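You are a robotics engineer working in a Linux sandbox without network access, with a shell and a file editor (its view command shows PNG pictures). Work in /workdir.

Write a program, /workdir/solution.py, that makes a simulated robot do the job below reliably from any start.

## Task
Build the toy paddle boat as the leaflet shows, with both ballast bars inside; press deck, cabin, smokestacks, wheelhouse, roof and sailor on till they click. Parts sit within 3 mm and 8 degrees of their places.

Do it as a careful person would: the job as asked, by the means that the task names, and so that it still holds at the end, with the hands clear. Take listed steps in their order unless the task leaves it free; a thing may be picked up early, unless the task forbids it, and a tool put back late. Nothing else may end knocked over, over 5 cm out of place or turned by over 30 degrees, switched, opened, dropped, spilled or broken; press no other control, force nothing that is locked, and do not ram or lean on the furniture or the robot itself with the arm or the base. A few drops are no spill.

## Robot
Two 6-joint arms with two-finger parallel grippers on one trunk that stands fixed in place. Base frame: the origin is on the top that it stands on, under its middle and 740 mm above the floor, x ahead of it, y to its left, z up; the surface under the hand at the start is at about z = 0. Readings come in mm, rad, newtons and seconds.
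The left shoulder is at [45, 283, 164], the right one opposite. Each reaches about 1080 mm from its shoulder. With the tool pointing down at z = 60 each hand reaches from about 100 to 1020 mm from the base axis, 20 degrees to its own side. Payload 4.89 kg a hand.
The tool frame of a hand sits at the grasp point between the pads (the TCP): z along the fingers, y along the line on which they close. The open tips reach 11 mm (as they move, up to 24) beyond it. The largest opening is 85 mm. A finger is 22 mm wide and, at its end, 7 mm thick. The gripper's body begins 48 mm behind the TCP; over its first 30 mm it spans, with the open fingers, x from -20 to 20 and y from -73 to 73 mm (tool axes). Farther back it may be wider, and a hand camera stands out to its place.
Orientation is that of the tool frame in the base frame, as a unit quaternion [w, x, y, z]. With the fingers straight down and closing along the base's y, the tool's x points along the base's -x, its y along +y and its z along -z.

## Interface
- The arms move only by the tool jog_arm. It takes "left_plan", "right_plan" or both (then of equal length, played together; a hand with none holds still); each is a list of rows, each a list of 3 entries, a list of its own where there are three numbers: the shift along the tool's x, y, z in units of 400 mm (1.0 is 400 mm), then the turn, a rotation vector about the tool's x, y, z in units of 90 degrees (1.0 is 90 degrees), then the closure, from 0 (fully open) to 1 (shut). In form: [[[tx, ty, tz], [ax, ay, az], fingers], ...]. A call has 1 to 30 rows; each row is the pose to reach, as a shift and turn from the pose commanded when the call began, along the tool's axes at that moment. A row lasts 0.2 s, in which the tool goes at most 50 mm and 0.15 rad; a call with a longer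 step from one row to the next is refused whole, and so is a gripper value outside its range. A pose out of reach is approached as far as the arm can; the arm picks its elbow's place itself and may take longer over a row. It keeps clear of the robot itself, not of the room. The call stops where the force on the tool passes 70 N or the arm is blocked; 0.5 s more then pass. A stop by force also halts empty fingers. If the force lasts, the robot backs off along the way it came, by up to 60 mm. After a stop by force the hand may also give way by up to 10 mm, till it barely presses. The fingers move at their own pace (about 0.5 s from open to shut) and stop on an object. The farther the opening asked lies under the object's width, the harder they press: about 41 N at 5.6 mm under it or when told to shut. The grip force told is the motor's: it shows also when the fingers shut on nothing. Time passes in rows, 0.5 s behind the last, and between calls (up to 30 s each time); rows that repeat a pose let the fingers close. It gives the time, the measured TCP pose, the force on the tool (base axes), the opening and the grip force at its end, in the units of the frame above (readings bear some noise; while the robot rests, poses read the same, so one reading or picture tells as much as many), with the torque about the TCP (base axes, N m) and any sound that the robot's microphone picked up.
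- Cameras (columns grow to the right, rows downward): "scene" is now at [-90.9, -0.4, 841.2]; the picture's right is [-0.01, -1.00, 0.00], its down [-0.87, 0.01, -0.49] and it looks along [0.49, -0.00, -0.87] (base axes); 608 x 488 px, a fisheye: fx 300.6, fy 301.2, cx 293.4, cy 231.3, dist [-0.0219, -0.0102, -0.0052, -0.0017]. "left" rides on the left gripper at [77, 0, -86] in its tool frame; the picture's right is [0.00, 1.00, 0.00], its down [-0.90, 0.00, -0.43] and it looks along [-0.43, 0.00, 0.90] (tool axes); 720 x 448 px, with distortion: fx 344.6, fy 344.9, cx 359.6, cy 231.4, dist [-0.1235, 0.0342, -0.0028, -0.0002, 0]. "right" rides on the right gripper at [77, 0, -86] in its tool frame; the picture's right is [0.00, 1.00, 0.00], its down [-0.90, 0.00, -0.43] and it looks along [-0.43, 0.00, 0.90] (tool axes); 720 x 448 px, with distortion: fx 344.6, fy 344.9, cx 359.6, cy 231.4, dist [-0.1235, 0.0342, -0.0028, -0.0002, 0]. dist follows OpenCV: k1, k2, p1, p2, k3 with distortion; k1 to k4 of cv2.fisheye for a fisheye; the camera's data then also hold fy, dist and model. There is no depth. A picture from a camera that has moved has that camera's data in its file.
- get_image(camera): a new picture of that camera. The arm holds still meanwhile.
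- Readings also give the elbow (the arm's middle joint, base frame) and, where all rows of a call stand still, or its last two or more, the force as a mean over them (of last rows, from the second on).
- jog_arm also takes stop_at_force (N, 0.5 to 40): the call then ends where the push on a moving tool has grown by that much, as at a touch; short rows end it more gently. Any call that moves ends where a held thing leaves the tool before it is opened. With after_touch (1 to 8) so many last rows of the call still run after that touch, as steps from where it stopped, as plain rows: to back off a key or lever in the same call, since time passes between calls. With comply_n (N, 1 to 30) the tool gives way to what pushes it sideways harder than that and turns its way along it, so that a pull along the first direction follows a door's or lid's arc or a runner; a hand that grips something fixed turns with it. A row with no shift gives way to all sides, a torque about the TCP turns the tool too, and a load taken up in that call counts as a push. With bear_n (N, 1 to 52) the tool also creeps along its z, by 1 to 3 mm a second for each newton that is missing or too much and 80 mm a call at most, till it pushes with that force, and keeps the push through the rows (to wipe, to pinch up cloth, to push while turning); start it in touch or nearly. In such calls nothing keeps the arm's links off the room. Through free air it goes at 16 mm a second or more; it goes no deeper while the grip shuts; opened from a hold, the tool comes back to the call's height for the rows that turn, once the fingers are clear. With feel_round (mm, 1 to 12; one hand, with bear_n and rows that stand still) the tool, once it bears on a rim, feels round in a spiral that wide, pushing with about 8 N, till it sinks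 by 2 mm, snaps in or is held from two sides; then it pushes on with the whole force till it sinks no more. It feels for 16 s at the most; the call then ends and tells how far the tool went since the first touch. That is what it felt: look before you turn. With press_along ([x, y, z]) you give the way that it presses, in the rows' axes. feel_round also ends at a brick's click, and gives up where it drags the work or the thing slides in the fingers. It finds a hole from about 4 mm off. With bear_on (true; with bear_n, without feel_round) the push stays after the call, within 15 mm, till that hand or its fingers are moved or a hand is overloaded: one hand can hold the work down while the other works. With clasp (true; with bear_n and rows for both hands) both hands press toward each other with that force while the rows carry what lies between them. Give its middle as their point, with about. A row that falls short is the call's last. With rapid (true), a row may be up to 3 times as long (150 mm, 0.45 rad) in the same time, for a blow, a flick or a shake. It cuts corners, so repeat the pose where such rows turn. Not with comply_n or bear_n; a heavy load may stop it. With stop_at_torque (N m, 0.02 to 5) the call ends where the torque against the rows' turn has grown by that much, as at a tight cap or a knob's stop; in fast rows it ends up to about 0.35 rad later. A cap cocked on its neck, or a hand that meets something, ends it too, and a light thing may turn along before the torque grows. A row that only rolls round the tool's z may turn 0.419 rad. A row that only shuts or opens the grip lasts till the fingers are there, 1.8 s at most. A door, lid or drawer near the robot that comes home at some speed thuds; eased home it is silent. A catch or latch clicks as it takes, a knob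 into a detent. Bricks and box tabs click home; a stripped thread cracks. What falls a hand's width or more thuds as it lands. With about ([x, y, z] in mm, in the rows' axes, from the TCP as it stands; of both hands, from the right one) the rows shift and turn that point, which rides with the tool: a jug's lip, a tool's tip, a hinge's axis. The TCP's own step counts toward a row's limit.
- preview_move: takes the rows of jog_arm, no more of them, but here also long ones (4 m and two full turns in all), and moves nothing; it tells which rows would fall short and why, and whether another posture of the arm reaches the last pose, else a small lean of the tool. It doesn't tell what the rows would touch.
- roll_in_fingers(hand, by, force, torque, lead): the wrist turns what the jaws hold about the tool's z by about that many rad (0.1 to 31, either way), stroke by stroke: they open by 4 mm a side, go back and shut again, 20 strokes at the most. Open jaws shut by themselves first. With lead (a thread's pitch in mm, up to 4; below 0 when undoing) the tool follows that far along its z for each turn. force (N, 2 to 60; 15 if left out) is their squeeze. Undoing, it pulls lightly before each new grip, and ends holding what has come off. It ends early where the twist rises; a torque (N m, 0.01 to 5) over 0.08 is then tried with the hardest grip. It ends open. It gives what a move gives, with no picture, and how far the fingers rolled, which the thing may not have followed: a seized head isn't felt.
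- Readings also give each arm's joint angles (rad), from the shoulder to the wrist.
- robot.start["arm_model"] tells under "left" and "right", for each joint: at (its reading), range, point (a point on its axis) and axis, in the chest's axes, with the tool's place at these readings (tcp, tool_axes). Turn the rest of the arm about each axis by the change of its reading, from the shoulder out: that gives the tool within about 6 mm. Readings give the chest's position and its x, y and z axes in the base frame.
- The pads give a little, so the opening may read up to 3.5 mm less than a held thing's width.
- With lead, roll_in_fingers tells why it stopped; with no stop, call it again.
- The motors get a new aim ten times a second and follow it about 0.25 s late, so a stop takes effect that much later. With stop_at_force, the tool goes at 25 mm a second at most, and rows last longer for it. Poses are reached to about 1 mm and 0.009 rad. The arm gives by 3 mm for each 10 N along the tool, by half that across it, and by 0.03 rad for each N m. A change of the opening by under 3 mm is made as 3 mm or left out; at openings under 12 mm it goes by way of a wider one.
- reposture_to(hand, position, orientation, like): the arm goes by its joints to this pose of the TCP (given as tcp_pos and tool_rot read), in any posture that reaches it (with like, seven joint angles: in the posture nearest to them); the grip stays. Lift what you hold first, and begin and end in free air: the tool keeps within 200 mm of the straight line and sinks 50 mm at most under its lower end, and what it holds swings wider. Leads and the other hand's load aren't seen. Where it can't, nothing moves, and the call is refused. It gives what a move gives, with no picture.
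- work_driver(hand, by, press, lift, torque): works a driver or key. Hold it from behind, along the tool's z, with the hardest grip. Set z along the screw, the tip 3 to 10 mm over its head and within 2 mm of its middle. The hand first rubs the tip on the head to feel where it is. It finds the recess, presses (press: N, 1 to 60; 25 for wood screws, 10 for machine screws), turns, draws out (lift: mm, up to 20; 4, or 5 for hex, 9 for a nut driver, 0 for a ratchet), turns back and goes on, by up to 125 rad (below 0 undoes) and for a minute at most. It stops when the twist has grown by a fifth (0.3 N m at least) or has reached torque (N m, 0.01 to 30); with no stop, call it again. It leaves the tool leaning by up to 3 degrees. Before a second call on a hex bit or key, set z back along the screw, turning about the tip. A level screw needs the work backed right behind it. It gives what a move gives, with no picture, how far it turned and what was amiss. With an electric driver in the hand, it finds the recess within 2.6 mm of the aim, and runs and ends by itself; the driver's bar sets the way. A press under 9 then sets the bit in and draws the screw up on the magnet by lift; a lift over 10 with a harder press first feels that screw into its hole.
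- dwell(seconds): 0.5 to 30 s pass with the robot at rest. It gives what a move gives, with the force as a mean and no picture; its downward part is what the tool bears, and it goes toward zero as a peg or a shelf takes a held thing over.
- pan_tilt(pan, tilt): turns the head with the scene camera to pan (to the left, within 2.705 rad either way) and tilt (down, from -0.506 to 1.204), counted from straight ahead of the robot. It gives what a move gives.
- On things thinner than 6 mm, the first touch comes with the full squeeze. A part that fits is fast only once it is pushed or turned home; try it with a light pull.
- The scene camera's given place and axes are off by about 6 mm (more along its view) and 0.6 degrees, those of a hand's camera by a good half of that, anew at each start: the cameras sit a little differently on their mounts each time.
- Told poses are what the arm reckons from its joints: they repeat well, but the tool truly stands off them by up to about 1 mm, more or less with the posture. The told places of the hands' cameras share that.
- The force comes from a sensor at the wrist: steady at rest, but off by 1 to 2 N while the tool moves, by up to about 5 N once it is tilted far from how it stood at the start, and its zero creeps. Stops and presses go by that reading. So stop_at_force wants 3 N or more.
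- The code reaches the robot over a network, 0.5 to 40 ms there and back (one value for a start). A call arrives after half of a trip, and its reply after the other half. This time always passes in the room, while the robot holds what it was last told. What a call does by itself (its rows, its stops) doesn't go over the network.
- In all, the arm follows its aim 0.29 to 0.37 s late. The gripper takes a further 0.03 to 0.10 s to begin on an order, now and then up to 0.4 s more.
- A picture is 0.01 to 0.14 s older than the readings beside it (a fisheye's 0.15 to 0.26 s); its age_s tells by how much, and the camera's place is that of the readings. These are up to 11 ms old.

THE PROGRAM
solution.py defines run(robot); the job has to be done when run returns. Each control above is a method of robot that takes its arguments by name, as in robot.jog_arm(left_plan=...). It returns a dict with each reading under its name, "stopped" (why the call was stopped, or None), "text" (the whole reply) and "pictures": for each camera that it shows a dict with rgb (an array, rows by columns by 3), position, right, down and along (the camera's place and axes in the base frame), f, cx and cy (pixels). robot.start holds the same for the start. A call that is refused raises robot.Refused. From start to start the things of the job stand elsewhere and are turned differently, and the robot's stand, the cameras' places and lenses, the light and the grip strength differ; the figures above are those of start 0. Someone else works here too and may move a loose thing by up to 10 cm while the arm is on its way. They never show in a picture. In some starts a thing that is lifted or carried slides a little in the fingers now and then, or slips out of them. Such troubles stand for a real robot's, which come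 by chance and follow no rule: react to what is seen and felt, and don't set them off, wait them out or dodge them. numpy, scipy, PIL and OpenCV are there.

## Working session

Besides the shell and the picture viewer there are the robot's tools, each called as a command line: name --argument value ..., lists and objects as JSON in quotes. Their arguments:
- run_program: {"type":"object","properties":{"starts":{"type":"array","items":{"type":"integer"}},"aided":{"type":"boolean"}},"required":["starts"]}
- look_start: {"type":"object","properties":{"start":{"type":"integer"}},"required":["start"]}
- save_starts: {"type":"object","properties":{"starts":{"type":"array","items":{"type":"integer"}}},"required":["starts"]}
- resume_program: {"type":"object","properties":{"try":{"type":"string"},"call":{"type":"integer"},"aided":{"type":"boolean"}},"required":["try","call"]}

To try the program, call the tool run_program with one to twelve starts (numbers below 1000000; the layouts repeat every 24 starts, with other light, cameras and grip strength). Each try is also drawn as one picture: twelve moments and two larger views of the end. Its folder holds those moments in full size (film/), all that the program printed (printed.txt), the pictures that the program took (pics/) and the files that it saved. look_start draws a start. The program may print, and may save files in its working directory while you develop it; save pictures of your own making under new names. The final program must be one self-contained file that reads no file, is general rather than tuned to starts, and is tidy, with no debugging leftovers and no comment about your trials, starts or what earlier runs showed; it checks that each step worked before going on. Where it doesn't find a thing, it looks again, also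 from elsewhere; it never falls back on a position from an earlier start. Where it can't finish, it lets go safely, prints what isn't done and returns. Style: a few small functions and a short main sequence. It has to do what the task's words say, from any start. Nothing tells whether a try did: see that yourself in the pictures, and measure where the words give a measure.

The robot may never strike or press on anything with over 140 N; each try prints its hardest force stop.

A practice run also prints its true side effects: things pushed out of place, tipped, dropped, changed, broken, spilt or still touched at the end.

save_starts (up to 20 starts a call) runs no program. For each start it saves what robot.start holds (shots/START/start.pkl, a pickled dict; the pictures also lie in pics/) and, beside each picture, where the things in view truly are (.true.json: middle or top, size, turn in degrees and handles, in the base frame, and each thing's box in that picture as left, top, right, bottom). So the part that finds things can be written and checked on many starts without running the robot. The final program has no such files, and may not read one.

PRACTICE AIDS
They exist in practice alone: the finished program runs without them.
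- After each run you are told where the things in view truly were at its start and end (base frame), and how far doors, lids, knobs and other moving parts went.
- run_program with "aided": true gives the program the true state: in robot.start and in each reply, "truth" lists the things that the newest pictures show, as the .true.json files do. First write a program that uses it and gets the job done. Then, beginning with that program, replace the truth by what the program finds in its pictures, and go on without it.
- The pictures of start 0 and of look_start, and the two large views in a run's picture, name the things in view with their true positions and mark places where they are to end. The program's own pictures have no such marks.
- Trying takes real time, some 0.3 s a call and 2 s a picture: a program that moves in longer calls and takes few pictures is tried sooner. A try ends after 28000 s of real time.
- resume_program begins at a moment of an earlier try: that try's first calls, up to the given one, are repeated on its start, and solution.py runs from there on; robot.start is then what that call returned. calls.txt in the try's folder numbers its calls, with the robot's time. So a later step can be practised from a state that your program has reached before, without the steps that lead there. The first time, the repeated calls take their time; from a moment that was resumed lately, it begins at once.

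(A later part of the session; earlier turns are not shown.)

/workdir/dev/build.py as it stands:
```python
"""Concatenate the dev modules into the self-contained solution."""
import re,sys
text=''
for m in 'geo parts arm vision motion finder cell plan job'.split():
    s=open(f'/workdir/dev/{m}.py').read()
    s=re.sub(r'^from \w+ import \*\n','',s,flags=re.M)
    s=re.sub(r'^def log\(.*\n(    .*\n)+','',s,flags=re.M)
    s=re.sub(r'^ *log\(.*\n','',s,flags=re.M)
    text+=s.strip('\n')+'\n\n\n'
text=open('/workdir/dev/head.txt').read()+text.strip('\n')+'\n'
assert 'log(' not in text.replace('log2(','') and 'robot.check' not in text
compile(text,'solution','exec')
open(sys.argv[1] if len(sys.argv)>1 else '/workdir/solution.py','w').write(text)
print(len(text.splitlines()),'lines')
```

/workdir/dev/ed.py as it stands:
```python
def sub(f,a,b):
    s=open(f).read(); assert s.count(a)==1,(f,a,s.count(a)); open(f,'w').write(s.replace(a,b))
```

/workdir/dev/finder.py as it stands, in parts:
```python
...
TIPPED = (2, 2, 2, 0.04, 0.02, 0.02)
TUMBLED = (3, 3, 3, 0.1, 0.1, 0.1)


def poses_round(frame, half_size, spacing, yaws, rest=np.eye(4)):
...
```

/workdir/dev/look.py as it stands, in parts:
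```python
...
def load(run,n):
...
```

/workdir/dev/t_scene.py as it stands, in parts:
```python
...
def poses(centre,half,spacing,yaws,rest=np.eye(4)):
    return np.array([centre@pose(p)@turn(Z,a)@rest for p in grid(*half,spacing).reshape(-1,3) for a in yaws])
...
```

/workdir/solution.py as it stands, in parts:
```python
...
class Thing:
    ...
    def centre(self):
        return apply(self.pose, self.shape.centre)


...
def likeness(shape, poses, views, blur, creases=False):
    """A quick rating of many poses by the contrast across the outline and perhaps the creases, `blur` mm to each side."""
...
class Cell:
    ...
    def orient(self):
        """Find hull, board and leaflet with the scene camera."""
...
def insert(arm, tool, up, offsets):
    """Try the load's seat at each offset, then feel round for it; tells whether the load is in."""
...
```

run_program --starts '[48,50,53,55,58,60,62,64,66,68,70,71]' --aided false

```text
start 48: the program ran to its end; ended at 1209 s after 528 calls; force stops 0; side effects: none; picture: runs/026_start48/film.png
truly, at the start (base frame, mm): steel ballast bar middle [642.0, -125.0, 16.0], turned -140.0 degrees; steel ballast bar middle [648.0, -190.0, 16.0], turned 100.0 degrees; paddle wheel middle [660.0, -380.0, 28.0], turned 90.0 degrees; toy life ring middle [584.0, -280.0, 14.0], turned -169.0 degrees; boat mast middle [685.0, -65.0, 42.0], turned 90.0 degrees; boat deck middle [515.0, -329.0, 22.0], turned 90.0 degrees; boat cabin middle [753.0, 166.0, 25.0], turned -147.0 degrees; boat smokestack middle [732.0, -139.0, 17.0], turned 54.0 degrees; boat smokestack middle [493.0, 179.0, 17.0], turned 46.0 degrees; boat wheelhouse middle [569.0, 69.0, 25.0], turned -178.0 degrees; wheelhouse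 roof middle [642.0, 189.0, 14.0], turned -168.0 degrees; toy sailor middle [640.0, -56.0, 17.0], turned -103.0 degrees; paddle boat work board middle [600.0, -110.0, 13.0], turned 90.0 degrees; paddle boat hull middle [560.0, -89.0, 25.0], turned 90.0 degrees; paddle boat leaflet middle [297.0, -71.0, 133.0], turned 82.0 degrees
truly, at the end (base frame, mm): paddle wheel middle [561.0, -189.0, 33.0], turned 90.0 degrees; toy life ring middle [560.0, -38.0, 50.0], turned 150.0 degrees; boat mast middle [560.0, -8.0, 78.0], turned 88.0 degrees; boat deck middle [561.0, -67.0, 49.0], turned 90.0 degrees; boat cabin middle [561.0, -94.0, 63.0], turned 90.0 degrees; boat smokestack middle [549.0, -116.0, 93.0], turned -124.0 degrees; boat smokestack middle [572.0, -116.0, 93.0], turned 65.0 degrees; boat wheelhouse middle [561.0, -75.0, 89.0], turned -90.0 degrees; wheelhouse roof middle [561.0, -75.0, 103.0], turned -180.0 degrees; toy sailor middle [561.0, -145.0, 64.0], turned -98.0 degrees
Setback: the fingers did not get the ballast bar.

start 50: the program ran to its end; ended at 1033 s after 472 calls; force stops 0; side effects: none; picture: runs/026_start50/film.png
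truly, at the start (base frame, mm): steel ballast bar middle [235.0, -88.0, 16.0], turned 23.0 degrees; steel ballast bar middle [281.0, -121.0, 16.0], turned -27.0 degrees; paddle wheel middle [198.0, -170.0, 28.0], turned 45.0 degrees; toy life ring middle [378.0, -30.0, 14.0], turned -74.0 degrees; boat mast middle [438.0, 35.0, 42.0], turned 45.0 degrees; boat deck middle [132.0, -31.0, 22.0], turned 45.0 degrees; boat cabin middle [595.0, 339.0, 23.0], turned -16.0 degrees; boat smokestack middle [479.0, 211.0, 17.0], turned 113.0 degrees; boat smokestack middle [532.0, 273.0, 17.0], turned -2.0 degrees; boat wheelhouse middle [512.0, 175.0, 25.0], turned -154.0 degrees; wheelhouse roof middle [465.0, 354.0, 14.0], turned -134.0 degrees; toy sailor middle [519.0, 56.0, 17.0], turned 150.0 degrees; paddle boat leaflet middle [154.0, 242.0, 133.0], turned 48.0 degrees; paddle boat hull middle [333.0, 107.0, 25.0], turned 45.0 degrees; paddle boat work board middle [346.0, 64.0, 13.0], turned 45.0 degrees
truly, at the end (base frame, mm): steel ballast bar middle [356.0, 131.0, 20.0], turned 45.0 degrees; paddle wheel middle [264.0, 37.0, 33.0], turned 45.0 degrees; toy life ring middle [370.0, 146.0, 50.0], turned -88.0 degrees; boat mast middle [391.0, 167.0, 78.0], turned 53.0 degrees; boat deck middle [350.0, 125.0, 49.0], turned 46.0 degrees; boat cabin middle [331.0, 106.0, 63.0], turned 46.0 degrees; boat smokestack middle [308.0, 98.0, 93.0], turned -78.0 degrees; boat smokestack middle [324.0, 82.0, 93.0], turned -33.0 degrees; boat wheelhouse middle [345.0, 119.0, 89.0], turned -44.0 degrees; wheelhouse roof middle [345.0, 119.0, 103.0], turned 136.0 degrees; toy sailor middle [296.0, 69.0, 64.0], turned -146.0 degrees

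start 53: the program ran to its end; ended at 1146 s after 514 calls; force stops 0; side effects: none; picture: runs/026_start53/film.png
truly, at the start (base frame, mm): steel ballast bar middle [260.0, -117.0, 16.0], turned 83.0 degrees; steel ballast bar middle [228.0, -81.0, 16.0], turned 47.0 degrees; paddle wheel middle [198.0, -170.0, 28.0], turned 45.0 degrees; toy life ring middle [324.0, -78.0, 14.0], turned -136.0 degrees; boat mast middle [438.0, 35.0, 42.0], turned 45.0 degrees; boat deck middle [94.0, -79.0, 22.0], turned 55.0 degrees; boat cabin middle [604.0, 262.0, 27.0], turned -109.0 degrees; boat smokestack middle [506.0, 112.0, 17.0], turned -121.0 degrees; boat smokestack middle [523.0, 288.0, 17.0], turned 117.0 degrees; boat wheelhouse middle [575.0, 81.0, 22.0], turned -105.0 degrees; wheelhouse roof middle [579.0, 338.0, 5.0], turned -125.0 degrees; toy sailor middle [456.0, 105.0, 18.0], turned -114.0 degrees; paddle boat leaflet middle [168.0, 260.0, 133.0], turned 49.0 degrees; paddle boat hull middle [333.0, 107.0, 25.0], turned 45.0 degrees; paddle boat work board middle [346.0, 64.0, 13.0], turned 45.0 degrees
truly, at the end (base frame, mm): paddle wheel middle [266.0, 38.0, 33.0], turned 45.0 degrees; boat mast middle [394.0, 167.0, 78.0], turned 57.0 degrees; boat deck middle [352.0, 125.0, 49.0], turned 45.0 degrees; boat cabin middle [333.0, 106.0, 63.0], turned 45.0 degrees; boat smokestack middle [309.0, 98.0, 93.0], turned 102.0 degrees; boat smokestack middle [326.0, 82.0, 93.0], turned -12.0 degrees; boat wheelhouse middle [346.0, 119.0, 89.0], turned -135.0 degrees; wheelhouse roof middle [346.0, 119.0, 103.0], turned -134.0 degrees; toy sailor middle [297.0, 70.0, 64.0], turned -124.0 degrees
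Setback: the paddle wheel has been moved.

start 55: the program did not end by itself; ended at 17 s after 7 calls; force stops 0; side effects: none; picture: runs/026_start55/film.png
truly, at the start (base frame, mm): steel ballast bar middle [339.0, -63.0, 16.0], turned 61.0 degrees; steel ballast bar middle [406.0, -64.0, 16.0], turned -38.0 degrees; paddle wheel middle [198.0, -241.0, 28.0], turned 45.0 degrees; toy life ring middle [283.0, -132.0, 14.0], turned 178.0 degrees; boat mast middle [438.0, -35.0, 42.0], turned 45.0 degrees; boat deck middle [132.0, -102.0, 22.0], turned 45.0 degrees; boat cabin middle [607.0, 80.0, 27.0], turned -21.0 degrees; boat smokestack middle [521.0, 40.0, 17.0], turned 37.0 degrees; boat smokestack middle [577.0, 158.0, 17.0], turned 120.0 degrees; boat wheelhouse middle [564.0, -1.0, 22.0], turned -74.0 degrees; wheelhouse roof middle [643.0, 277.0, 5.0], turned 58.0 degrees; toy sailor middle [480.0, -52.0, 18.0], turned 91.0 degrees; paddle boat hull middle [333.0, 36.0, 25.0], turned 45.0 degrees; paddle boat work board middle [346.0, -7.0, 13.0], turned 45.0 degrees; paddle boat leaflet middle [213.0, 253.0, 133.0], turned 50.0 degrees
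truly, at the end (base frame, mm): steel ballast bar middle [339.0, -63.0, 16.0], turned 61.0 degrees; steel ballast bar middle [406.0, -64.0, 16.0], turned -38.0 degrees; paddle wheel middle [198.0, -241.0, 28.0], turned 45.0 degrees; toy life ring middle [283.0, -132.0, 14.0], turned 178.0 degrees; boat mast middle [438.0, -35.0, 42.0], turned 45.0 degrees; boat deck middle [132.0, -102.0, 22.0], turned 45.0 degrees; boat cabin middle [607.0, 80.0, 27.0], turned -21.0 degrees; boat smokestack middle [521.0, 40.0, 17.0], turned 37.0 degrees; boat smokestack middle [577.0, 158.0, 17.0], turned 120.0 degrees; boat wheelhouse middle [564.0, -1.0, 22.0], turned -74.0 degrees; wheelhouse roof middle [643.0, 277.0, 5.0], turned 58.0 degrees; toy sailor middle [480.0, -52.0, 18.0], turned 91.0 degrees

start 58: the program ran to its end; ended at 1046 s after 500 calls; force stops 0; side effects: none; picture: runs/026_start58/film.png
truly, at the start (base frame, mm): steel ballast bar middle [641.0, -79.0, 16.0], turned -113.0 degrees; steel ballast bar middle [619.0, -289.0, 16.0], turned 62.0 degrees; paddle wheel middle [660.0, -380.0, 28.0], turned 90.0 degrees; toy life ring middle [649.0, -228.0, 14.0], turned -59.0 degrees; boat mast middle [685.0, -65.0, 42.0], turned 90.0 degrees; boat deck middle [515.0, -329.0, 22.0], turned 90.0 degrees; boat cabin middle [519.0, 192.0, 27.0], turned -118.0 degrees; boat smokestack middle [701.0, -183.0, 17.0], turned -169.0 degrees; boat smokestack middle [738.0, 218.0, 17.0], turned 123.0 degrees; boat wheelhouse middle [699.0, 89.0, 25.0], turned -81.0 degrees; wheelhouse roof middle [737.0, 160.0, 14.0], turned -34.0 degrees; toy sailor middle [751.0, -97.0, 13.0], turned 136.0 degrees; paddle boat leaflet middle [302.0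, -128.0, 133.0], turned 95.0 degrees; paddle boat hull middle [560.0, -89.0, 25.0], turned 90.0 degrees; paddle boat work board middle [600.0, -110.0, 13.0], turned 90.0 degrees
truly, at the end (base frame, mm): paddle wheel middle [561.0, -189.0, 33.0], turned 90.0 degrees; toy life ring middle [561.0, -37.0, 50.0], turned -50.0 degrees; boat mast middle [561.0, -7.0, 78.0], turned 95.0 degrees; boat deck middle [561.0, -66.0, 49.0], turned 90.0 degrees; boat cabin middle [561.0, -93.0, 63.0], turned 90.0 degrees; boat smokestack middle [572.0, -115.0, 93.0], turned 102.0 degrees; boat smokestack middle [549.0, -115.0, 93.0], turned -123.0 degrees; boat wheelhouse middle [561.0, -74.0, 89.0], turned 0.0 degrees; wheelhouse roof middle [561.0, -74.0, 103.0], turned 0.0 degrees; toy sailor middle [561.0, -144.0, 64.0], turned 68.0 degrees
Setback: the fingers did not get the ballast bar.

start 60: the program ran to its end; ended at 1274 s after 562 calls; force stops 0; side effects: none; picture: runs/026_start60/film.png
truly, at the start (base frame, mm): steel ballast bar middle [223.0, -175.0, 16.0], turned -173.0 degrees; steel ballast bar middle [163.0, -120.0, 16.0], turned 93.0 degrees; paddle wheel middle [127.0, -241.0, 28.0], turned 45.0 degrees; toy life ring middle [324.0, -61.0, 14.0], turned 63.0 degrees; boat mast middle [368.0, -35.0, 42.0], turned 45.0 degrees; boat deck middle [61.0, -102.0, 22.0], turned 45.0 degrees; boat cabin middle [500.0, 161.0, 27.0], turned -90.0 degrees; boat smokestack middle [337.0, 24.0, 17.0], turned 129.0 degrees; boat smokestack middle [333.0, 288.0, 8.0], turned 11.0 degrees; boat wheelhouse middle [444.0, 113.0, 25.0], turned 138.0 degrees; wheelhouse roof middle [584.0, 234.0, 5.0], turned 118.0 degrees; toy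 sailor middle [462.0, -41.0, 8.0], turned -61.0 degrees; paddle boat hull middle [263.0, 36.0, 25.0], turned 45.0 degrees; paddle boat leaflet middle [151.0, 244.0, 133.0], turned 52.0 degrees; paddle boat work board middle [276.0, -7.0, 13.0], turned 45.0 degrees
truly, at the end (base frame, mm): paddle wheel middle [184.0, -47.0, 36.0], turned 43.0 degrees; boat mast middle [312.0, 82.0, 81.0], turned 49.0 degrees; boat deck middle [269.0, 41.0, 52.0], turned 47.0 degrees; boat cabin middle [252.0, 21.0, 66.0], turned 47.0 degrees; boat smokestack middle [247.0, -5.0, 95.0], turned -69.0 degrees; boat smokestack middle [230.0, 11.0, 97.0], turned 64.0 degrees; boat wheelhouse middle [266.0, 33.0, 92.0], turned 137.0 degrees; wheelhouse roof middle [267.0, 33.0, 106.0], turned 47.0 degrees; toy sailor middle [217.0, -16.0, 67.0], turned -165.0 degrees
Setback: the boat is not to be found.

start 62: the program ran to its end; ended at 1191 s after 551 calls; force stops 0; side effects: none; picture: runs/026_start62/film.png
truly, at the start (base frame, mm): steel ballast bar middle [683.0, -269.0, 16.0], turned -17.0 degrees; steel ballast bar middle [591.0, -245.0, 16.0], turned -148.0 degrees; paddle wheel middle [660.0, -380.0, 28.0], turned 90.0 degrees; toy life ring middle [658.0, -155.0, 14.0], turned 137.0 degrees; boat mast middle [685.0, -65.0, 42.0], turned 90.0 degrees; boat deck middle [515.0, -329.0, 22.0], turned 90.0 degrees; boat cabin middle [550.0, 258.0, 23.0], turned -48.0 degrees; boat smokestack middle [748.0, -104.0, 15.0], turned 59.0 degrees; boat smokestack middle [725.0, 104.0, 17.0], turned 120.0 degrees; boat wheelhouse middle [710.0, -208.0, 25.0], turned -77.0 degrees; wheelhouse roof middle [696.0, 278.0, 5.0], turned -76.0 degrees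; toy sailor middle [629.0, 18.0, 18.0], turned 123.0 degrees; paddle boat hull middle [560.0, -89.0, 25.0], turned 90.0 degrees; paddle boat work board middle [600.0, -110.0, 13.0], turned 90.0 degrees; paddle boat leaflet middle [286.0, -118.0, 133.0], turned 84.0 degrees
truly, at the end (base frame, mm): paddle wheel middle [561.0, -190.0, 33.0], turned 89.0 degrees; toy life ring middle [561.0, -38.0, 50.0], turned 144.0 degrees; boat mast middle [561.0, -8.0, 78.0], turned 73.0 degrees; boat deck middle [561.0, -67.0, 49.0], turned 90.0 degrees; boat cabin middle [561.0, -94.0, 63.0], turned 90.0 degrees; boat smokestack middle [572.0, -116.0, 93.0], turned -49.0 degrees; boat smokestack middle [549.0, -116.0, 93.0], turned -145.0 degrees; boat wheelhouse middle [561.0, -75.0, 89.0], turned -90.0 degrees; wheelhouse roof middle [561.0, -75.0, 103.0], turned -90.0 degrees; toy sailor middle [561.0, -145.0, 64.0], turned 92.0 degrees
Setback: the smokestack has been moved.

start 64: the program ran to its end; ended at 1076 s after 491 calls; force stops 0; side effects: none; picture: runs/026_start64/film.png
truly, at the start (base frame, mm): steel ballast bar middle [235.0, -118.0, 16.0], turned -50.0 degrees; steel ballast bar middle [272.0, -156.0, 16.0], turned -176.0 degrees; paddle wheel middle [198.0, -241.0, 28.0], turned 45.0 degrees; toy life ring middle [364.0, -117.0, 14.0], turned -35.0 degrees; boat mast middle [438.0, -35.0, 42.0], turned 45.0 degrees; boat deck middle [132.0, -102.0, 22.0], turned 45.0 degrees; boat cabin middle [576.0, 180.0, 27.0], turned 63.0 degrees; boat smokestack middle [462.0, -8.0, 17.0], turned -121.0 degrees; boat smokestack middle [659.0, 116.0, 17.0], turned -173.0 degrees; boat wheelhouse middle [518.0, 95.0, 25.0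], turned 75.0 degrees; wheelhouse roof middle [597.0, 54.0, 14.0], turned 19.0 degrees; toy sailor middle [473.0, -152.0, 9.0], turned -66.0 degrees; paddle boat leaflet middle [228.0, 249.0, 133.0], turned 45.0 degrees; paddle boat hull middle [333.0, 36.0, 25.0], turned 45.0 degrees; paddle boat work board middle [346.0, -7.0, 13.0], turned 45.0 degrees
truly, at the end (base frame, mm): steel ballast bar middle [358.0, 62.0, 20.0], turned -134.0 degrees; paddle wheel middle [267.0, -33.0, 33.0], turned 46.0 degrees; boat mast middle [392.0, 97.0, 78.0], turned 59.0 degrees; boat deck middle [352.0, 55.0, 49.0], turned 46.0 degrees; boat cabin middle [333.0, 36.0, 63.0], turned 46.0 degrees; boat smokestack middle [309.0, 28.0, 93.0], turned -79.0 degrees; boat smokestack middle [326.0, 12.0, 93.0], turned -55.0 degrees; boat wheelhouse middle [346.0, 50.0, 89.0], turned 45.0 degrees; wheelhouse roof middle [346.0, 50.0, 103.0], turned -45.0 degrees; toy sailor middle [297.0, -1.0, 64.0], turned -140.0 degrees
Setback: the fingers did not get the smokestack.

start 66: the program ran to its end; ended at 1250 s after 575 calls; force stops 0; side effects: none; picture: runs/026_start66/film.png
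truly, at the start (base frame, mm): steel ballast bar middle [645.0, -257.0, 16.0], turned 104.0 degrees; steel ballast bar middle [660.0, -145.0, 16.0], turned -20.0 degrees; paddle wheel middle [660.0, -380.0, 28.0], turned 90.0 degrees; toy life ring middle [598.0, -246.0, 14.0], turned 53.0 degrees; boat mast middle [685.0, -65.0, 42.0], turned 90.0 degrees; boat deck middle [515.0, -329.0, 22.0], turned 90.0 degrees; boat cabin middle [736.0, 228.0, 25.0], turned -178.0 degrees; boat smokestack middle [630.0, 37.0, 17.0], turned -9.0 degrees; boat smokestack middle [536.0, 185.0, 17.0], turned -109.0 degrees; boat wheelhouse middle [752.0, 17.0, 21.0], turned -116.0 degrees; wheelhouse roof middle [686.0, 101.0, 14.0], turned 103.0 degrees; toy sailor middle [785.0, -166.0, 9.0], turned 179.0 degrees; paddle boat leaflet middle [304.0, -124.0, 133.0], turned 94.0 degrees; paddle boat hull middle [560.0, -89.0, 25.0], turned 90.0 degrees; paddle boat work board middle [600.0, -110.0, 13.0], turned 90.0 degrees
truly, at the end (base frame, mm): paddle wheel middle [561.0, -191.0, 33.0], turned 90.0 degrees; toy life ring middle [561.0, -38.0, 50.0], turned 77.0 degrees; boat deck middle [561.0, -68.0, 49.0], turned 90.0 degrees; boat cabin middle [561.0, -95.0, 63.0], turned 90.0 degrees; boat smokestack middle [549.0, -117.0, 93.0], turned -147.0 degrees; boat smokestack middle [572.0, -117.0, 93.0], turned -76.0 degrees; boat wheelhouse middle [561.0, -76.0, 89.0], turned -90.0 degrees; wheelhouse roof middle [561.0, -76.0, 103.0], turned 90.0 degrees; toy sailor middle [561.0, -146.0, 64.0], turned -20.0 degrees
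Setback: the smokestack slipped out of the fingers.
Setback: the sailor slipped out of the fingers.

start 68: the program ran to its end; ended at 1058 s after 480 calls; force stops 0; side effects: none; picture: runs/026_start68/film.png
truly, at the start (base frame, mm): steel ballast bar middle [249.0, -102.0, 16.0], turned 24.0 degrees; steel ballast bar middle [382.0, -10.0, 16.0], turned 56.0 degrees; paddle wheel middle [198.0, -241.0, 28.0], turned 45.0 degrees; toy life ring middle [373.0, -100.0, 14.0], turned 111.0 degrees; boat mast middle [438.0, -35.0, 42.0], turned 45.0 degrees; boat deck middle [99.0, -156.0, 22.0], turned 45.0 degrees; boat cabin middle [459.0, 262.0, 27.0], turned 24.0 degrees; boat smokestack middle [508.0, 54.0, 17.0], turned -11.0 degrees; boat smokestack middle [644.0, 70.0, 13.0], turned -39.0 degrees; boat wheelhouse middle [488.0, -94.0, 20.0], turned -38.0 degrees; wheelhouse roof middle [629.0, 198.0, 12.0], turned 157.0 degrees; toy sailor middle [446.0, 17.0, 18.0], turned -4.0 degrees; paddle boat hull middle [333.0, 36.0, 25.0], turned 45.0 degrees; paddle boat leaflet middle [192.0, 244.0, 133.0], turned 44.0 degrees; paddle boat work board middle [346.0, -7.0, 13.0], turned 45.0 degrees
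truly, at the end (base frame, mm): steel ballast bar middle [312.0, 15.0, 20.0], turned 45.0 degrees; steel ballast bar middle [355.0, 57.0, 20.0], turned 45.0 degrees; paddle wheel middle [262.0, -36.0, 33.0], turned 44.0 degrees; toy life ring middle [369.0, 71.0, 50.0], turned 81.0 degrees; boat mast middle [390.0, 92.0, 78.0], turned 45.0 degrees; boat deck middle [349.0, 51.0, 49.0], turned 45.0 degrees; boat cabin middle [330.0, 32.0, 63.0], turned 45.0 degrees; boat smokestack middle [306.0, 24.0, 93.0], turned 138.0 degrees; boat smokestack middle [322.0, 8.0, 93.0], turned -67.0 degrees; boat wheelhouse middle [343.0, 45.0, 89.0], turned -135.0 degrees; wheelhouse roof middle [343.0, 45.0, 103.0], turned 135.0 degrees; toy sailor middle [293.0, -4.0, 64.0], turned -160.0 degrees

start 70: the program did not end by itself; ended at 15 s after 7 calls; force stops 0; side effects: none; picture: runs/026_start70/film.png
truly, at the start (base frame, mm): steel ballast bar middle [381.0, -18.0, 16.0], turned 162.0 degrees; steel ballast bar middle [400.0, -78.0, 16.0], turned -151.0 degrees; paddle wheel middle [523.0, -156.0, 28.0], turned 135.0 degrees; toy life ring middle [340.0, 46.0, 14.0], turned 87.0 degrees; boat mast middle [318.0, 85.0, 42.0], turned 135.0 degrees; boat deck middle [385.0, -222.0, 22.0], turned 135.0 degrees; boat cabin middle [21.0, 158.0, 27.0], turned -34.0 degrees; boat smokestack middle [278.0, 228.0, 12.0], turned 92.0 degrees; boat smokestack middle [85.0, 103.0, 17.0], turned 38.0 degrees; boat wheelhouse middle [358.0, 136.0, 22.0], turned 86.0 degrees; wheelhouse roof middle [139.0, 215.0, 14.0], turned -124.0 degrees; toy sailor middle [264.0, 65.0, 18.0], turned 100.0 degrees; paddle boat hull middle [246.0, -20.0, 25.0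], turned 135.0 degrees; paddle boat work board middle [290.0, -7.0, 13.0], turned 135.0 degrees; paddle boat leaflet middle [160.0, -244.0, 133.0], turned 134.0 degrees
truly, at the end (base frame, mm): steel ballast bar middle [381.0, -18.0, 16.0], turned 162.0 degrees; steel ballast bar middle [400.0, -78.0, 16.0], turned -151.0 degrees; paddle wheel middle [523.0, -156.0, 28.0], turned 135.0 degrees; toy life ring middle [340.0, 46.0, 14.0], turned 87.0 degrees; boat mast middle [318.0, 85.0, 42.0], turned 135.0 degrees; boat deck middle [385.0, -222.0, 22.0], turned 135.0 degrees; boat cabin middle [21.0, 158.0, 27.0], turned -34.0 degrees; boat smokestack middle [278.0, 228.0, 12.0], turned 92.0 degrees; boat smokestack middle [85.0, 103.0, 17.0], turned 38.0 degrees; boat wheelhouse middle [358.0, 136.0, 22.0], turned 86.0 degrees; wheelhouse roof middle [139.0, 215.0, 14.0], turned -124.0 degrees; toy sailor middle [264.0, 65.0, 18.0], turned 100.0 degrees

start 71: the program ran to its end; ended at 1343 s after 582 calls; force stops 1, the hardest at 70 N; side effects: none; picture: runs/026_start71/film.png
truly, at the start (base frame, mm): steel ballast bar middle [613.0, -301.0, 16.0], turned 14.0 degrees; steel ballast bar middle [637.0, -219.0, 16.0], turned -132.0 degrees; paddle wheel middle [660.0, -380.0, 28.0], turned 90.0 degrees; toy life ring middle [642.0, -75.0, 14.0], turned -137.0 degrees; boat mast middle [685.0, -65.0, 42.0], turned 90.0 degrees; boat deck middle [515.0, -329.0, 22.0], turned 90.0 degrees; boat cabin middle [475.0, 225.0, 25.0], turned -11.0 degrees; boat smokestack middle [727.0, 93.0, 17.0], turned 169.0 degrees; boat smokestack middle [613.0, 247.0, 8.0], turned -167.0 degrees; boat wheelhouse middle [669.0, 63.0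, 25.0], turned -112.0 degrees; wheelhouse roof middle [734.0, 173.0, 14.0], turned -89.0 degrees; toy sailor middle [707.0, 15.0, 18.0], turned -66.0 degrees; paddle boat hull middle [560.0, -89.0, 25.0], turned 90.0 degrees; paddle boat work board middle [600.0, -110.0, 13.0], turned 90.0 degrees; paddle boat leaflet middle [296.0, -50.0, 133.0], turned 91.0 degrees
truly, at the end (base frame, mm): paddle wheel middle [560.0, -189.0, 33.0], turned 90.0 degrees; toy life ring middle [561.0, -37.0, 50.0], turned -54.0 degrees; boat mast middle [561.0, -8.0, 78.0], turned 91.0 degrees; boat deck middle [561.0, -66.0, 49.0], turned 90.0 degrees; boat cabin middle [561.0, -93.0, 63.0], turned 90.0 degrees; boat smokestack middle [572.0, -115.0, 93.0], turned 32.0 degrees; boat smokestack middle [549.0, -115.0, 93.0], turned 112.0 degrees; boat wheelhouse middle [561.0, -74.0, 89.0], turned -90.0 degrees; wheelhouse roof middle [561.0, -74.0, 103.0], turned -90.0 degrees; toy sailor middle [561.0, -144.0, 64.0], turned -79.0 degrees
Setback: the ballast bar did not come up.
Setback: the cabin slipped out of the fingers.
```

```bash
cd /workdir; for s in 55 70; do echo == $s; ls runs/026_start$s; cat runs/026_start$s/printed.txt | tail -30; cat runs/026_start$s/calls.txt | cut -c1-200; done
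```

```text
== 55
calls.txt
film
film.png
pics
printed.txt
solution.py
1 4.1 s jog_arm
2 7.3 s jog_arm
3 11.3 s jog_arm
4 14.5 s jog_arm
5 15.9 s pan_tilt
6 16.9 s dwell
7 16.9 s get_image
== 70
calls.txt
film
film.png
pics
printed.txt
solution.py
1 3.9 s jog_arm
2 6.0 s jog_arm
3 10.1 s jog_arm
4 12.2 s jog_arm
5 13.6 s pan_tilt
6 14.6 s dwell
7 14.6 s get_image
```

View /workdir/runs/026_start66/film.png

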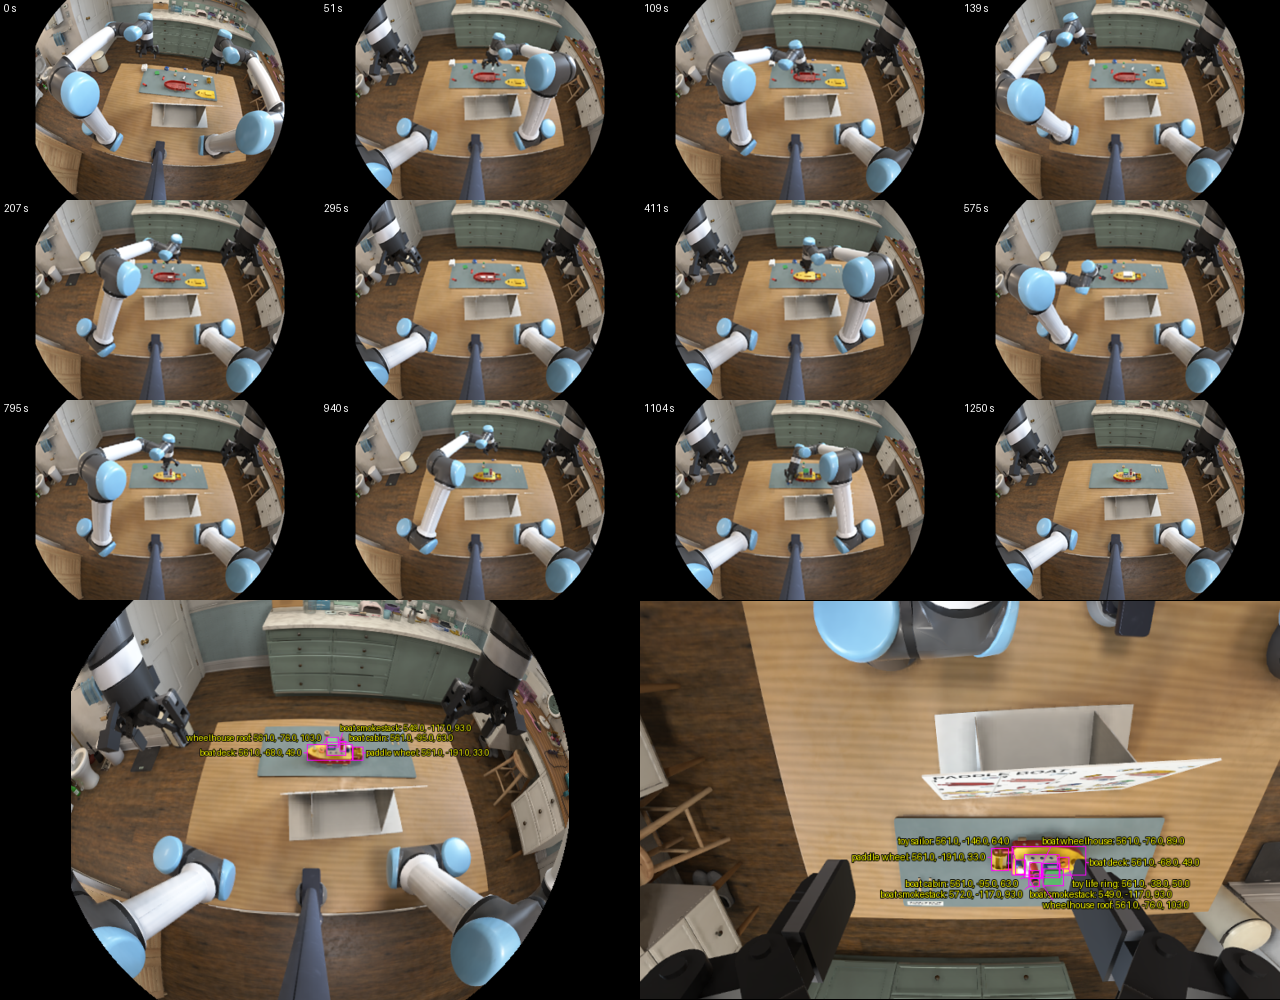

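View /workdir/runs/026_start60/film.png

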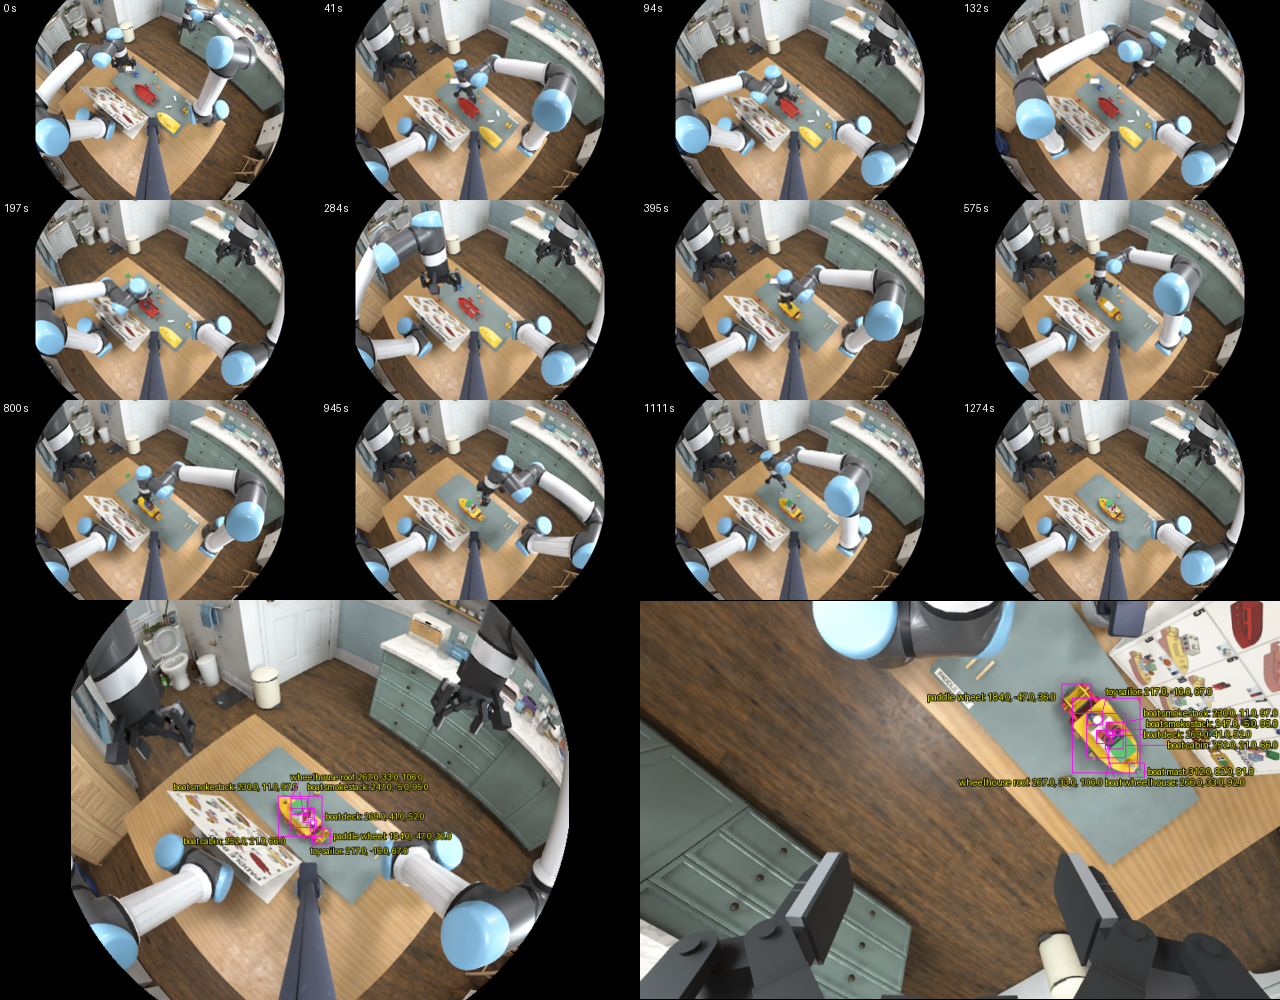

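```bash
cd /workdir && free -m; cat /sys/fs/cgroup/memory.max /sys/fs/cgroup/memory.peak /sys/fs/cgroup/memory.events 2>/dev/null; ls runs/026_start55/pics shots | head -40; ls dev; cat runs/026_start55/pics/*scene.json | head -c 1500
```

```text
               total        used        free      shared  buff/cache   available
Mem:            3984         368        3244          13         602        3616
Swap:              0           0           0
runs/026_start55/pics:
000_left.json
000_left.png
000_right.json
000_right.png
000_scene.json
000_scene.png
009_scene.json
009_scene.png

shots:
0
1
10
11
12
13
14
15
16
17
18
19
2
20
21
22
23
3
4
5
6
7
8
9
__pycache__
arm.py
ba.py
base.py
build.py
cell.py
devdrop.py
devsolution.py
ed.py
exp.py
finder.py
fit0.pkl
fit0.py
geo.py
head.txt
job.py
lg
look.py
mosaic.py
motion.py
ortho.py
parts.py
parts_param.py
plan.py
reach.py
show.py
spy.py
sum
t_bar.py
t_barsize.py
t_boat.py
t_cal.py
t_cal2.py
t_close.py
t_col.py
t_dbg.py
t_exam.py
t_find.py
t_g.py
t_grip.py
t_hull.py
t_l.py
t_leaf.py
t_lens.py
t_plan.py
t_plan2.py
t_plan3.py
t_pole.py
t_pole2.py
t_scene.py
t_seat.py
t_slide.py
t_src.py
t_survey.py
t_tumble.py
t_why.py
vision.py
{"position": [-109.7, -29.0, 832.7], "right": [-0.4992, -0.8665, 0.0], "down": [-0.8076, 0.4653, -0.3624], "along": [0.314, -0.1809, -0.932], "f": 300.6, "cx": 293.4, "cy": 231.3, "fy": 301.2, "dist": [-0.0219, -0.0102, -0.0052, -0.0017], "model": "fisheye", "age_s": 0.179}{"position": [-90.6, -0.1, 842.3], "right": [-0.0009, -1.0, 0.0], "down": [-0.8671, 0.0008, -0.4981], "along": [0.4981, -0.0004, -0.8671], "f": 300.6, "cx": 293.4, "cy": 231.3, "fy": 301.2, "dist": [-0.0219, -0.0102, -0.0052, -0.0017], "model": "fisheye", "age_s": 0.176}
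```

save_starts --starts '[55,70]'

```text
shots/55: start.pkl, pics/000_scene.true.json, pics/000_right.true.json, pics/000_left.true.json
shots/70: start.pkl, pics/000_scene.true.json, pics/000_right.true.json, pics/000_left.true.json
```

```bash
cd /workdir && cat > dev/t_orient.py <<'EOF'
import sys, json, pickle, time, resource, tracemalloc, glob
import numpy as np
from PIL import Image
sys.path.insert(0, '/workdir')
import solution as S
run = sys.argv[1]
start = pickle.load(open('/workdir/shots/55/start.pkl', 'rb'))
f = sorted(glob.glob(f'/workdir/runs/{run}/pics/*_scene.json'))[1]
pic = json.load(open(f)); pic['rgb'] = np.array(Image.open(f[:-4] + 'png').convert('RGB'))
class R:
    class Refused(Exception): pass
    def __init__(s): s.start = start
    def pan_tilt(s, **k): print('pan', k); return {**start, 'text': ''}
    def dwell(s, **k): return {**start, 'text': ''}
    def get_image(s, camera): return {'pictures': {'scene': pic}}
print('rss0', resource.getrusage(0).ru_maxrss // 1024)
c = S.Cell(R())
print('rss1', resource.getrusage(0).ru_maxrss // 1024)
t = time.time()
c.orient()
print('time', time.time() - t, 'rss', resource.getrusage(0).ru_maxrss // 1024, c.hull.centre().round(), c.leaflet.centre().round())
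EOF
python dev/t_orient.py 026_start55; python dev/t_orient.py 026_start70; python dev/t_orient.py 026_start68; dmesg 2>/dev/null | tail -5
```

```text
rss0 100
rss1 101
pan {'pan': 0, 'tilt': 1.05}
time 8.990320920944214 rss 845 [326.  38.  25.] [209. 254. 131.]
rss0 101
rss1 102
pan {'pan': 0, 'tilt': 1.05}
time 9.825251579284668 rss 845 [251. -23.  25.] [ 163. -248.  131.]
rss0 101
rss1 101
pan {'pan': 0, 'tilt': 1.05}
time 7.587165594100952 rss 845 [351.  31.  25.] [205. 239. 131.]
```

```bash
cd /workdir && grep -n "def best_of" -A4 dev/finder.py; cat dev/devsolution.py; cat dev/spy.py; cat dev/sum; cat dev/lg; cat dev/ed.py
```

```text
18:def best_of(thing, poses, views, blur):
19-    ratings = likeness(thing.shape, poses, views, blur)
20-    thing.pose = poses[ratings.argmax()]
21-    return ratings.max()
22-
import os,sys
os.environ['OMP_NUM_THREADS']=os.environ['OPENBLAS_NUM_THREADS']='1'
sys.path.insert(0,'/workdir/dev')
import job,numpy as np
from spy import Spy
np.set_printoptions(precision=2, suppress=True, linewidth=200)
def run(robot):
    spy=Spy(robot); init=job.Cell.__init__
    def hook(self,r): init(self,r); spy.cell=self
    job.Cell.__init__=hook
    job.run(spy)
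"""Development wrapper round the robot: logs calls, keeps truth and pictures."""
import pickle,time,numpy as np
SKIP=('t:','left_','right_','chest','head','left joints','right joints')
class Spy:
    def __init__(s,robot):
        s.r=robot; s.start=robot.start; s.Refused=robot.Refused; s.last=robot.start; s.n=0; s.pics=0; s.truth=robot.start.get('truth',[]); s.extra={}
        s.t0=time.time(); s.cell=None
    def world(s):
        c=s.cell
        return c and dict(poses=[t.pose for t in (c.board,c.leaflet,c.hull,*c.parts)],seats=[p.seat for p in c.parts],mounts={a.name:a.mount for a in c.arms},lenses={a.name:a.lens for a in c.arms},load=[c.parts.index(a.load) for a in c.arms if a.load])
    KEY={'ballast bar':'bar','paddle wheel':'paddle wheel','deck':'deck','cabin':'cabin','smokestack':'smokestack','wheelhouse':'boat wheelhouse','roof':'roof','life ring':'ring','sailor':'sailor','mast':'mast','hull':'hull'}
    def check(s,part):
        if part.pose is None: return 'nopose'
        c=part.centre(); T=[t for t in s.truth if s.KEY[part.name] in t['name']]
        if not T: return f'at {np.round(c,1)}'
        t=min(T,key=lambda t:np.linalg.norm(c-t['centre']))
        n=getattr(part,'order',1); dy=(np.degrees(np.arctan2(part.pose[1,0],part.pose[0,0]))-t['yaw']+180/n)%(360/n)-180/n
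        return f'ERR {np.round(c-t["centre"],1)}'+(f' yaw {dy:.1f}' if n<5 and 'bar' not in part.name else '')
    def __getattr__(s,name):
        def call(**kw):
            r=getattr(s.r,name)(**kw); s.n+=1
            if r.get('truth') and name=='get_image': s.truth=r['truth']
            if name=='get_image':
                s.pics+=1
                p=dict(r['pictures'][kw['camera']]); p['truth']=r.get('truth'); p['cam']=kw['camera']; p['call']=s.n
                p['read']={k:v for k,v in s.last.items() if k not in('pictures','truth','arm_model','text')}
                p.update(s.extra); p['world']=s.world() ; pickle.dump(p,open(f'v_{s.pics:03d}.pkl','wb'))
                line=f'picture {s.pics} {kw["camera"]}'
            else:
                s.last=r; h='left' if 'left_plan' in kw else 'right'
                rows=kw.get(h+'_plan',[])
                line=f'{name} {h[0]}{len(rows)} {({k:v for k,v in kw.items() if "plan" not in k}) or ""} t={r["t"]:.0f} {np.round(r[h+"_tcp_pos"],1)} F={np.round(r[h+"_force"],1)} w={r[h+"_grip_width"]} g={r[h+"_grasp_force"]} '+' | '.join(l for l in r['text'].split('\n') if l and not l.startswith(SKIP))
            with open('log.txt','a') as f: print(f'    #{s.n} [{time.time()-s.t0:.0f}s]',line,file=f)
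            return r
        return call
#!/bin/bash
# sum RUN : one line per start
for d in /workdir/runs/$(printf %03d $1)_start*; do s=${d##*start}; echo -n "$s: "; /workdir/dev/lg $1:$s | grep -E "DROP|shoved|tumble|down |^#[0-9]+ felt|SETBACK|pressed.*False|find boat|leant" | sed -E 's/#[0-9]+ //; s/P[0-9]+ //g; s/down \[ ?[-0-9.]+ +[-0-9.]+ +(-?[0-9]+\.?[0-9]?)[0-9]* *\]/\1/; s/felt \[.*\] /FELT:/; s/find boat 0.([0-9]{2}).*/findboat\1/; s/DROP ([a-z ]+) \[.*/DROP:\1/; s/before tumble.*/tumble/; s/SETBACK (the )?(.*)/<\2>/' | tr '\n' ' ' | cut -c1-1100; echo; done
#!/bin/bash
# lg RUN[:START] : condensed log
d=$(ls -d /workdir/runs/$(printf %03d ${1%%:*})_start$( [[ $1 == *:* ]] && echo ${1##*:} || echo '*') | head -1)
awk '/^    #/{ if ($3=="picture") {p=p" P"$4; next}; if ($0 ~ /heard|leant|blocked|reach|left the|passed its limit|slip/) {s=$0; sub(/stops so far[^|]*/,"",s); sub(/; the commanded pose.*/,"",s); gsub(/  +/," ",s); print substr(s,1,200)}; c=$1; next} {gsub(/  +/," "); print c p, $0; p=""}' $d/log.txt
def sub(f,a,b):
    s=open(f).read(); assert s.count(a)==1,(f,a,s.count(a)); open(f,'w').write(s.replace(a,b))
```

```bash
cd /workdir && python - <<'EOF'
import sys; sys.path.insert(0,'dev')
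from ed import sub
sub('dev/finder.py', "    ratings = likeness(thing.shape, poses, views, blur)\n",
 "    ratings = np.concatenate([likeness(thing.shape, poses[k:k + BATCH], views, blur) for k in range(0, len(poses), BATCH)])\n")
sub('dev/finder.py', "TUMBLED = (3, 3, 3, 0.1, 0.1, 0.1)\n", "TUMBLED = (3, 3, 3, 0.1, 0.1, 0.1)\nBATCH = 150\n")
sub('dev/spy.py', "import pickle,time,numpy as np", "import pickle,time,resource,numpy as np")
sub('dev/spy.py', "[{time.time()-s.t0:.0f}s]", "[{time.time()-s.t0:.0f}s,{resource.getrusage(0).ru_maxrss//1024}M]")
EOF
python dev/build.py && python dev/t_orient.py 026_start55; python dev/t_orient.py 026_start70; cp dev/devsolution.py solution.py; cp runs/026_start55/pics/009_scene.png v/a.png
```

```text
1740 lines
rss0 100
rss1 101
pan {'pan': 0, 'tilt': 1.05}
time 6.971638202667236 rss 190 [326.  38.  25.] [209. 254. 131.]
rss0 101
rss1 102
pan {'pan': 0, 'tilt': 1.05}
time 5.5478715896606445 rss 191 [251. -23.  25.] [ 163. -248.  131.]
```

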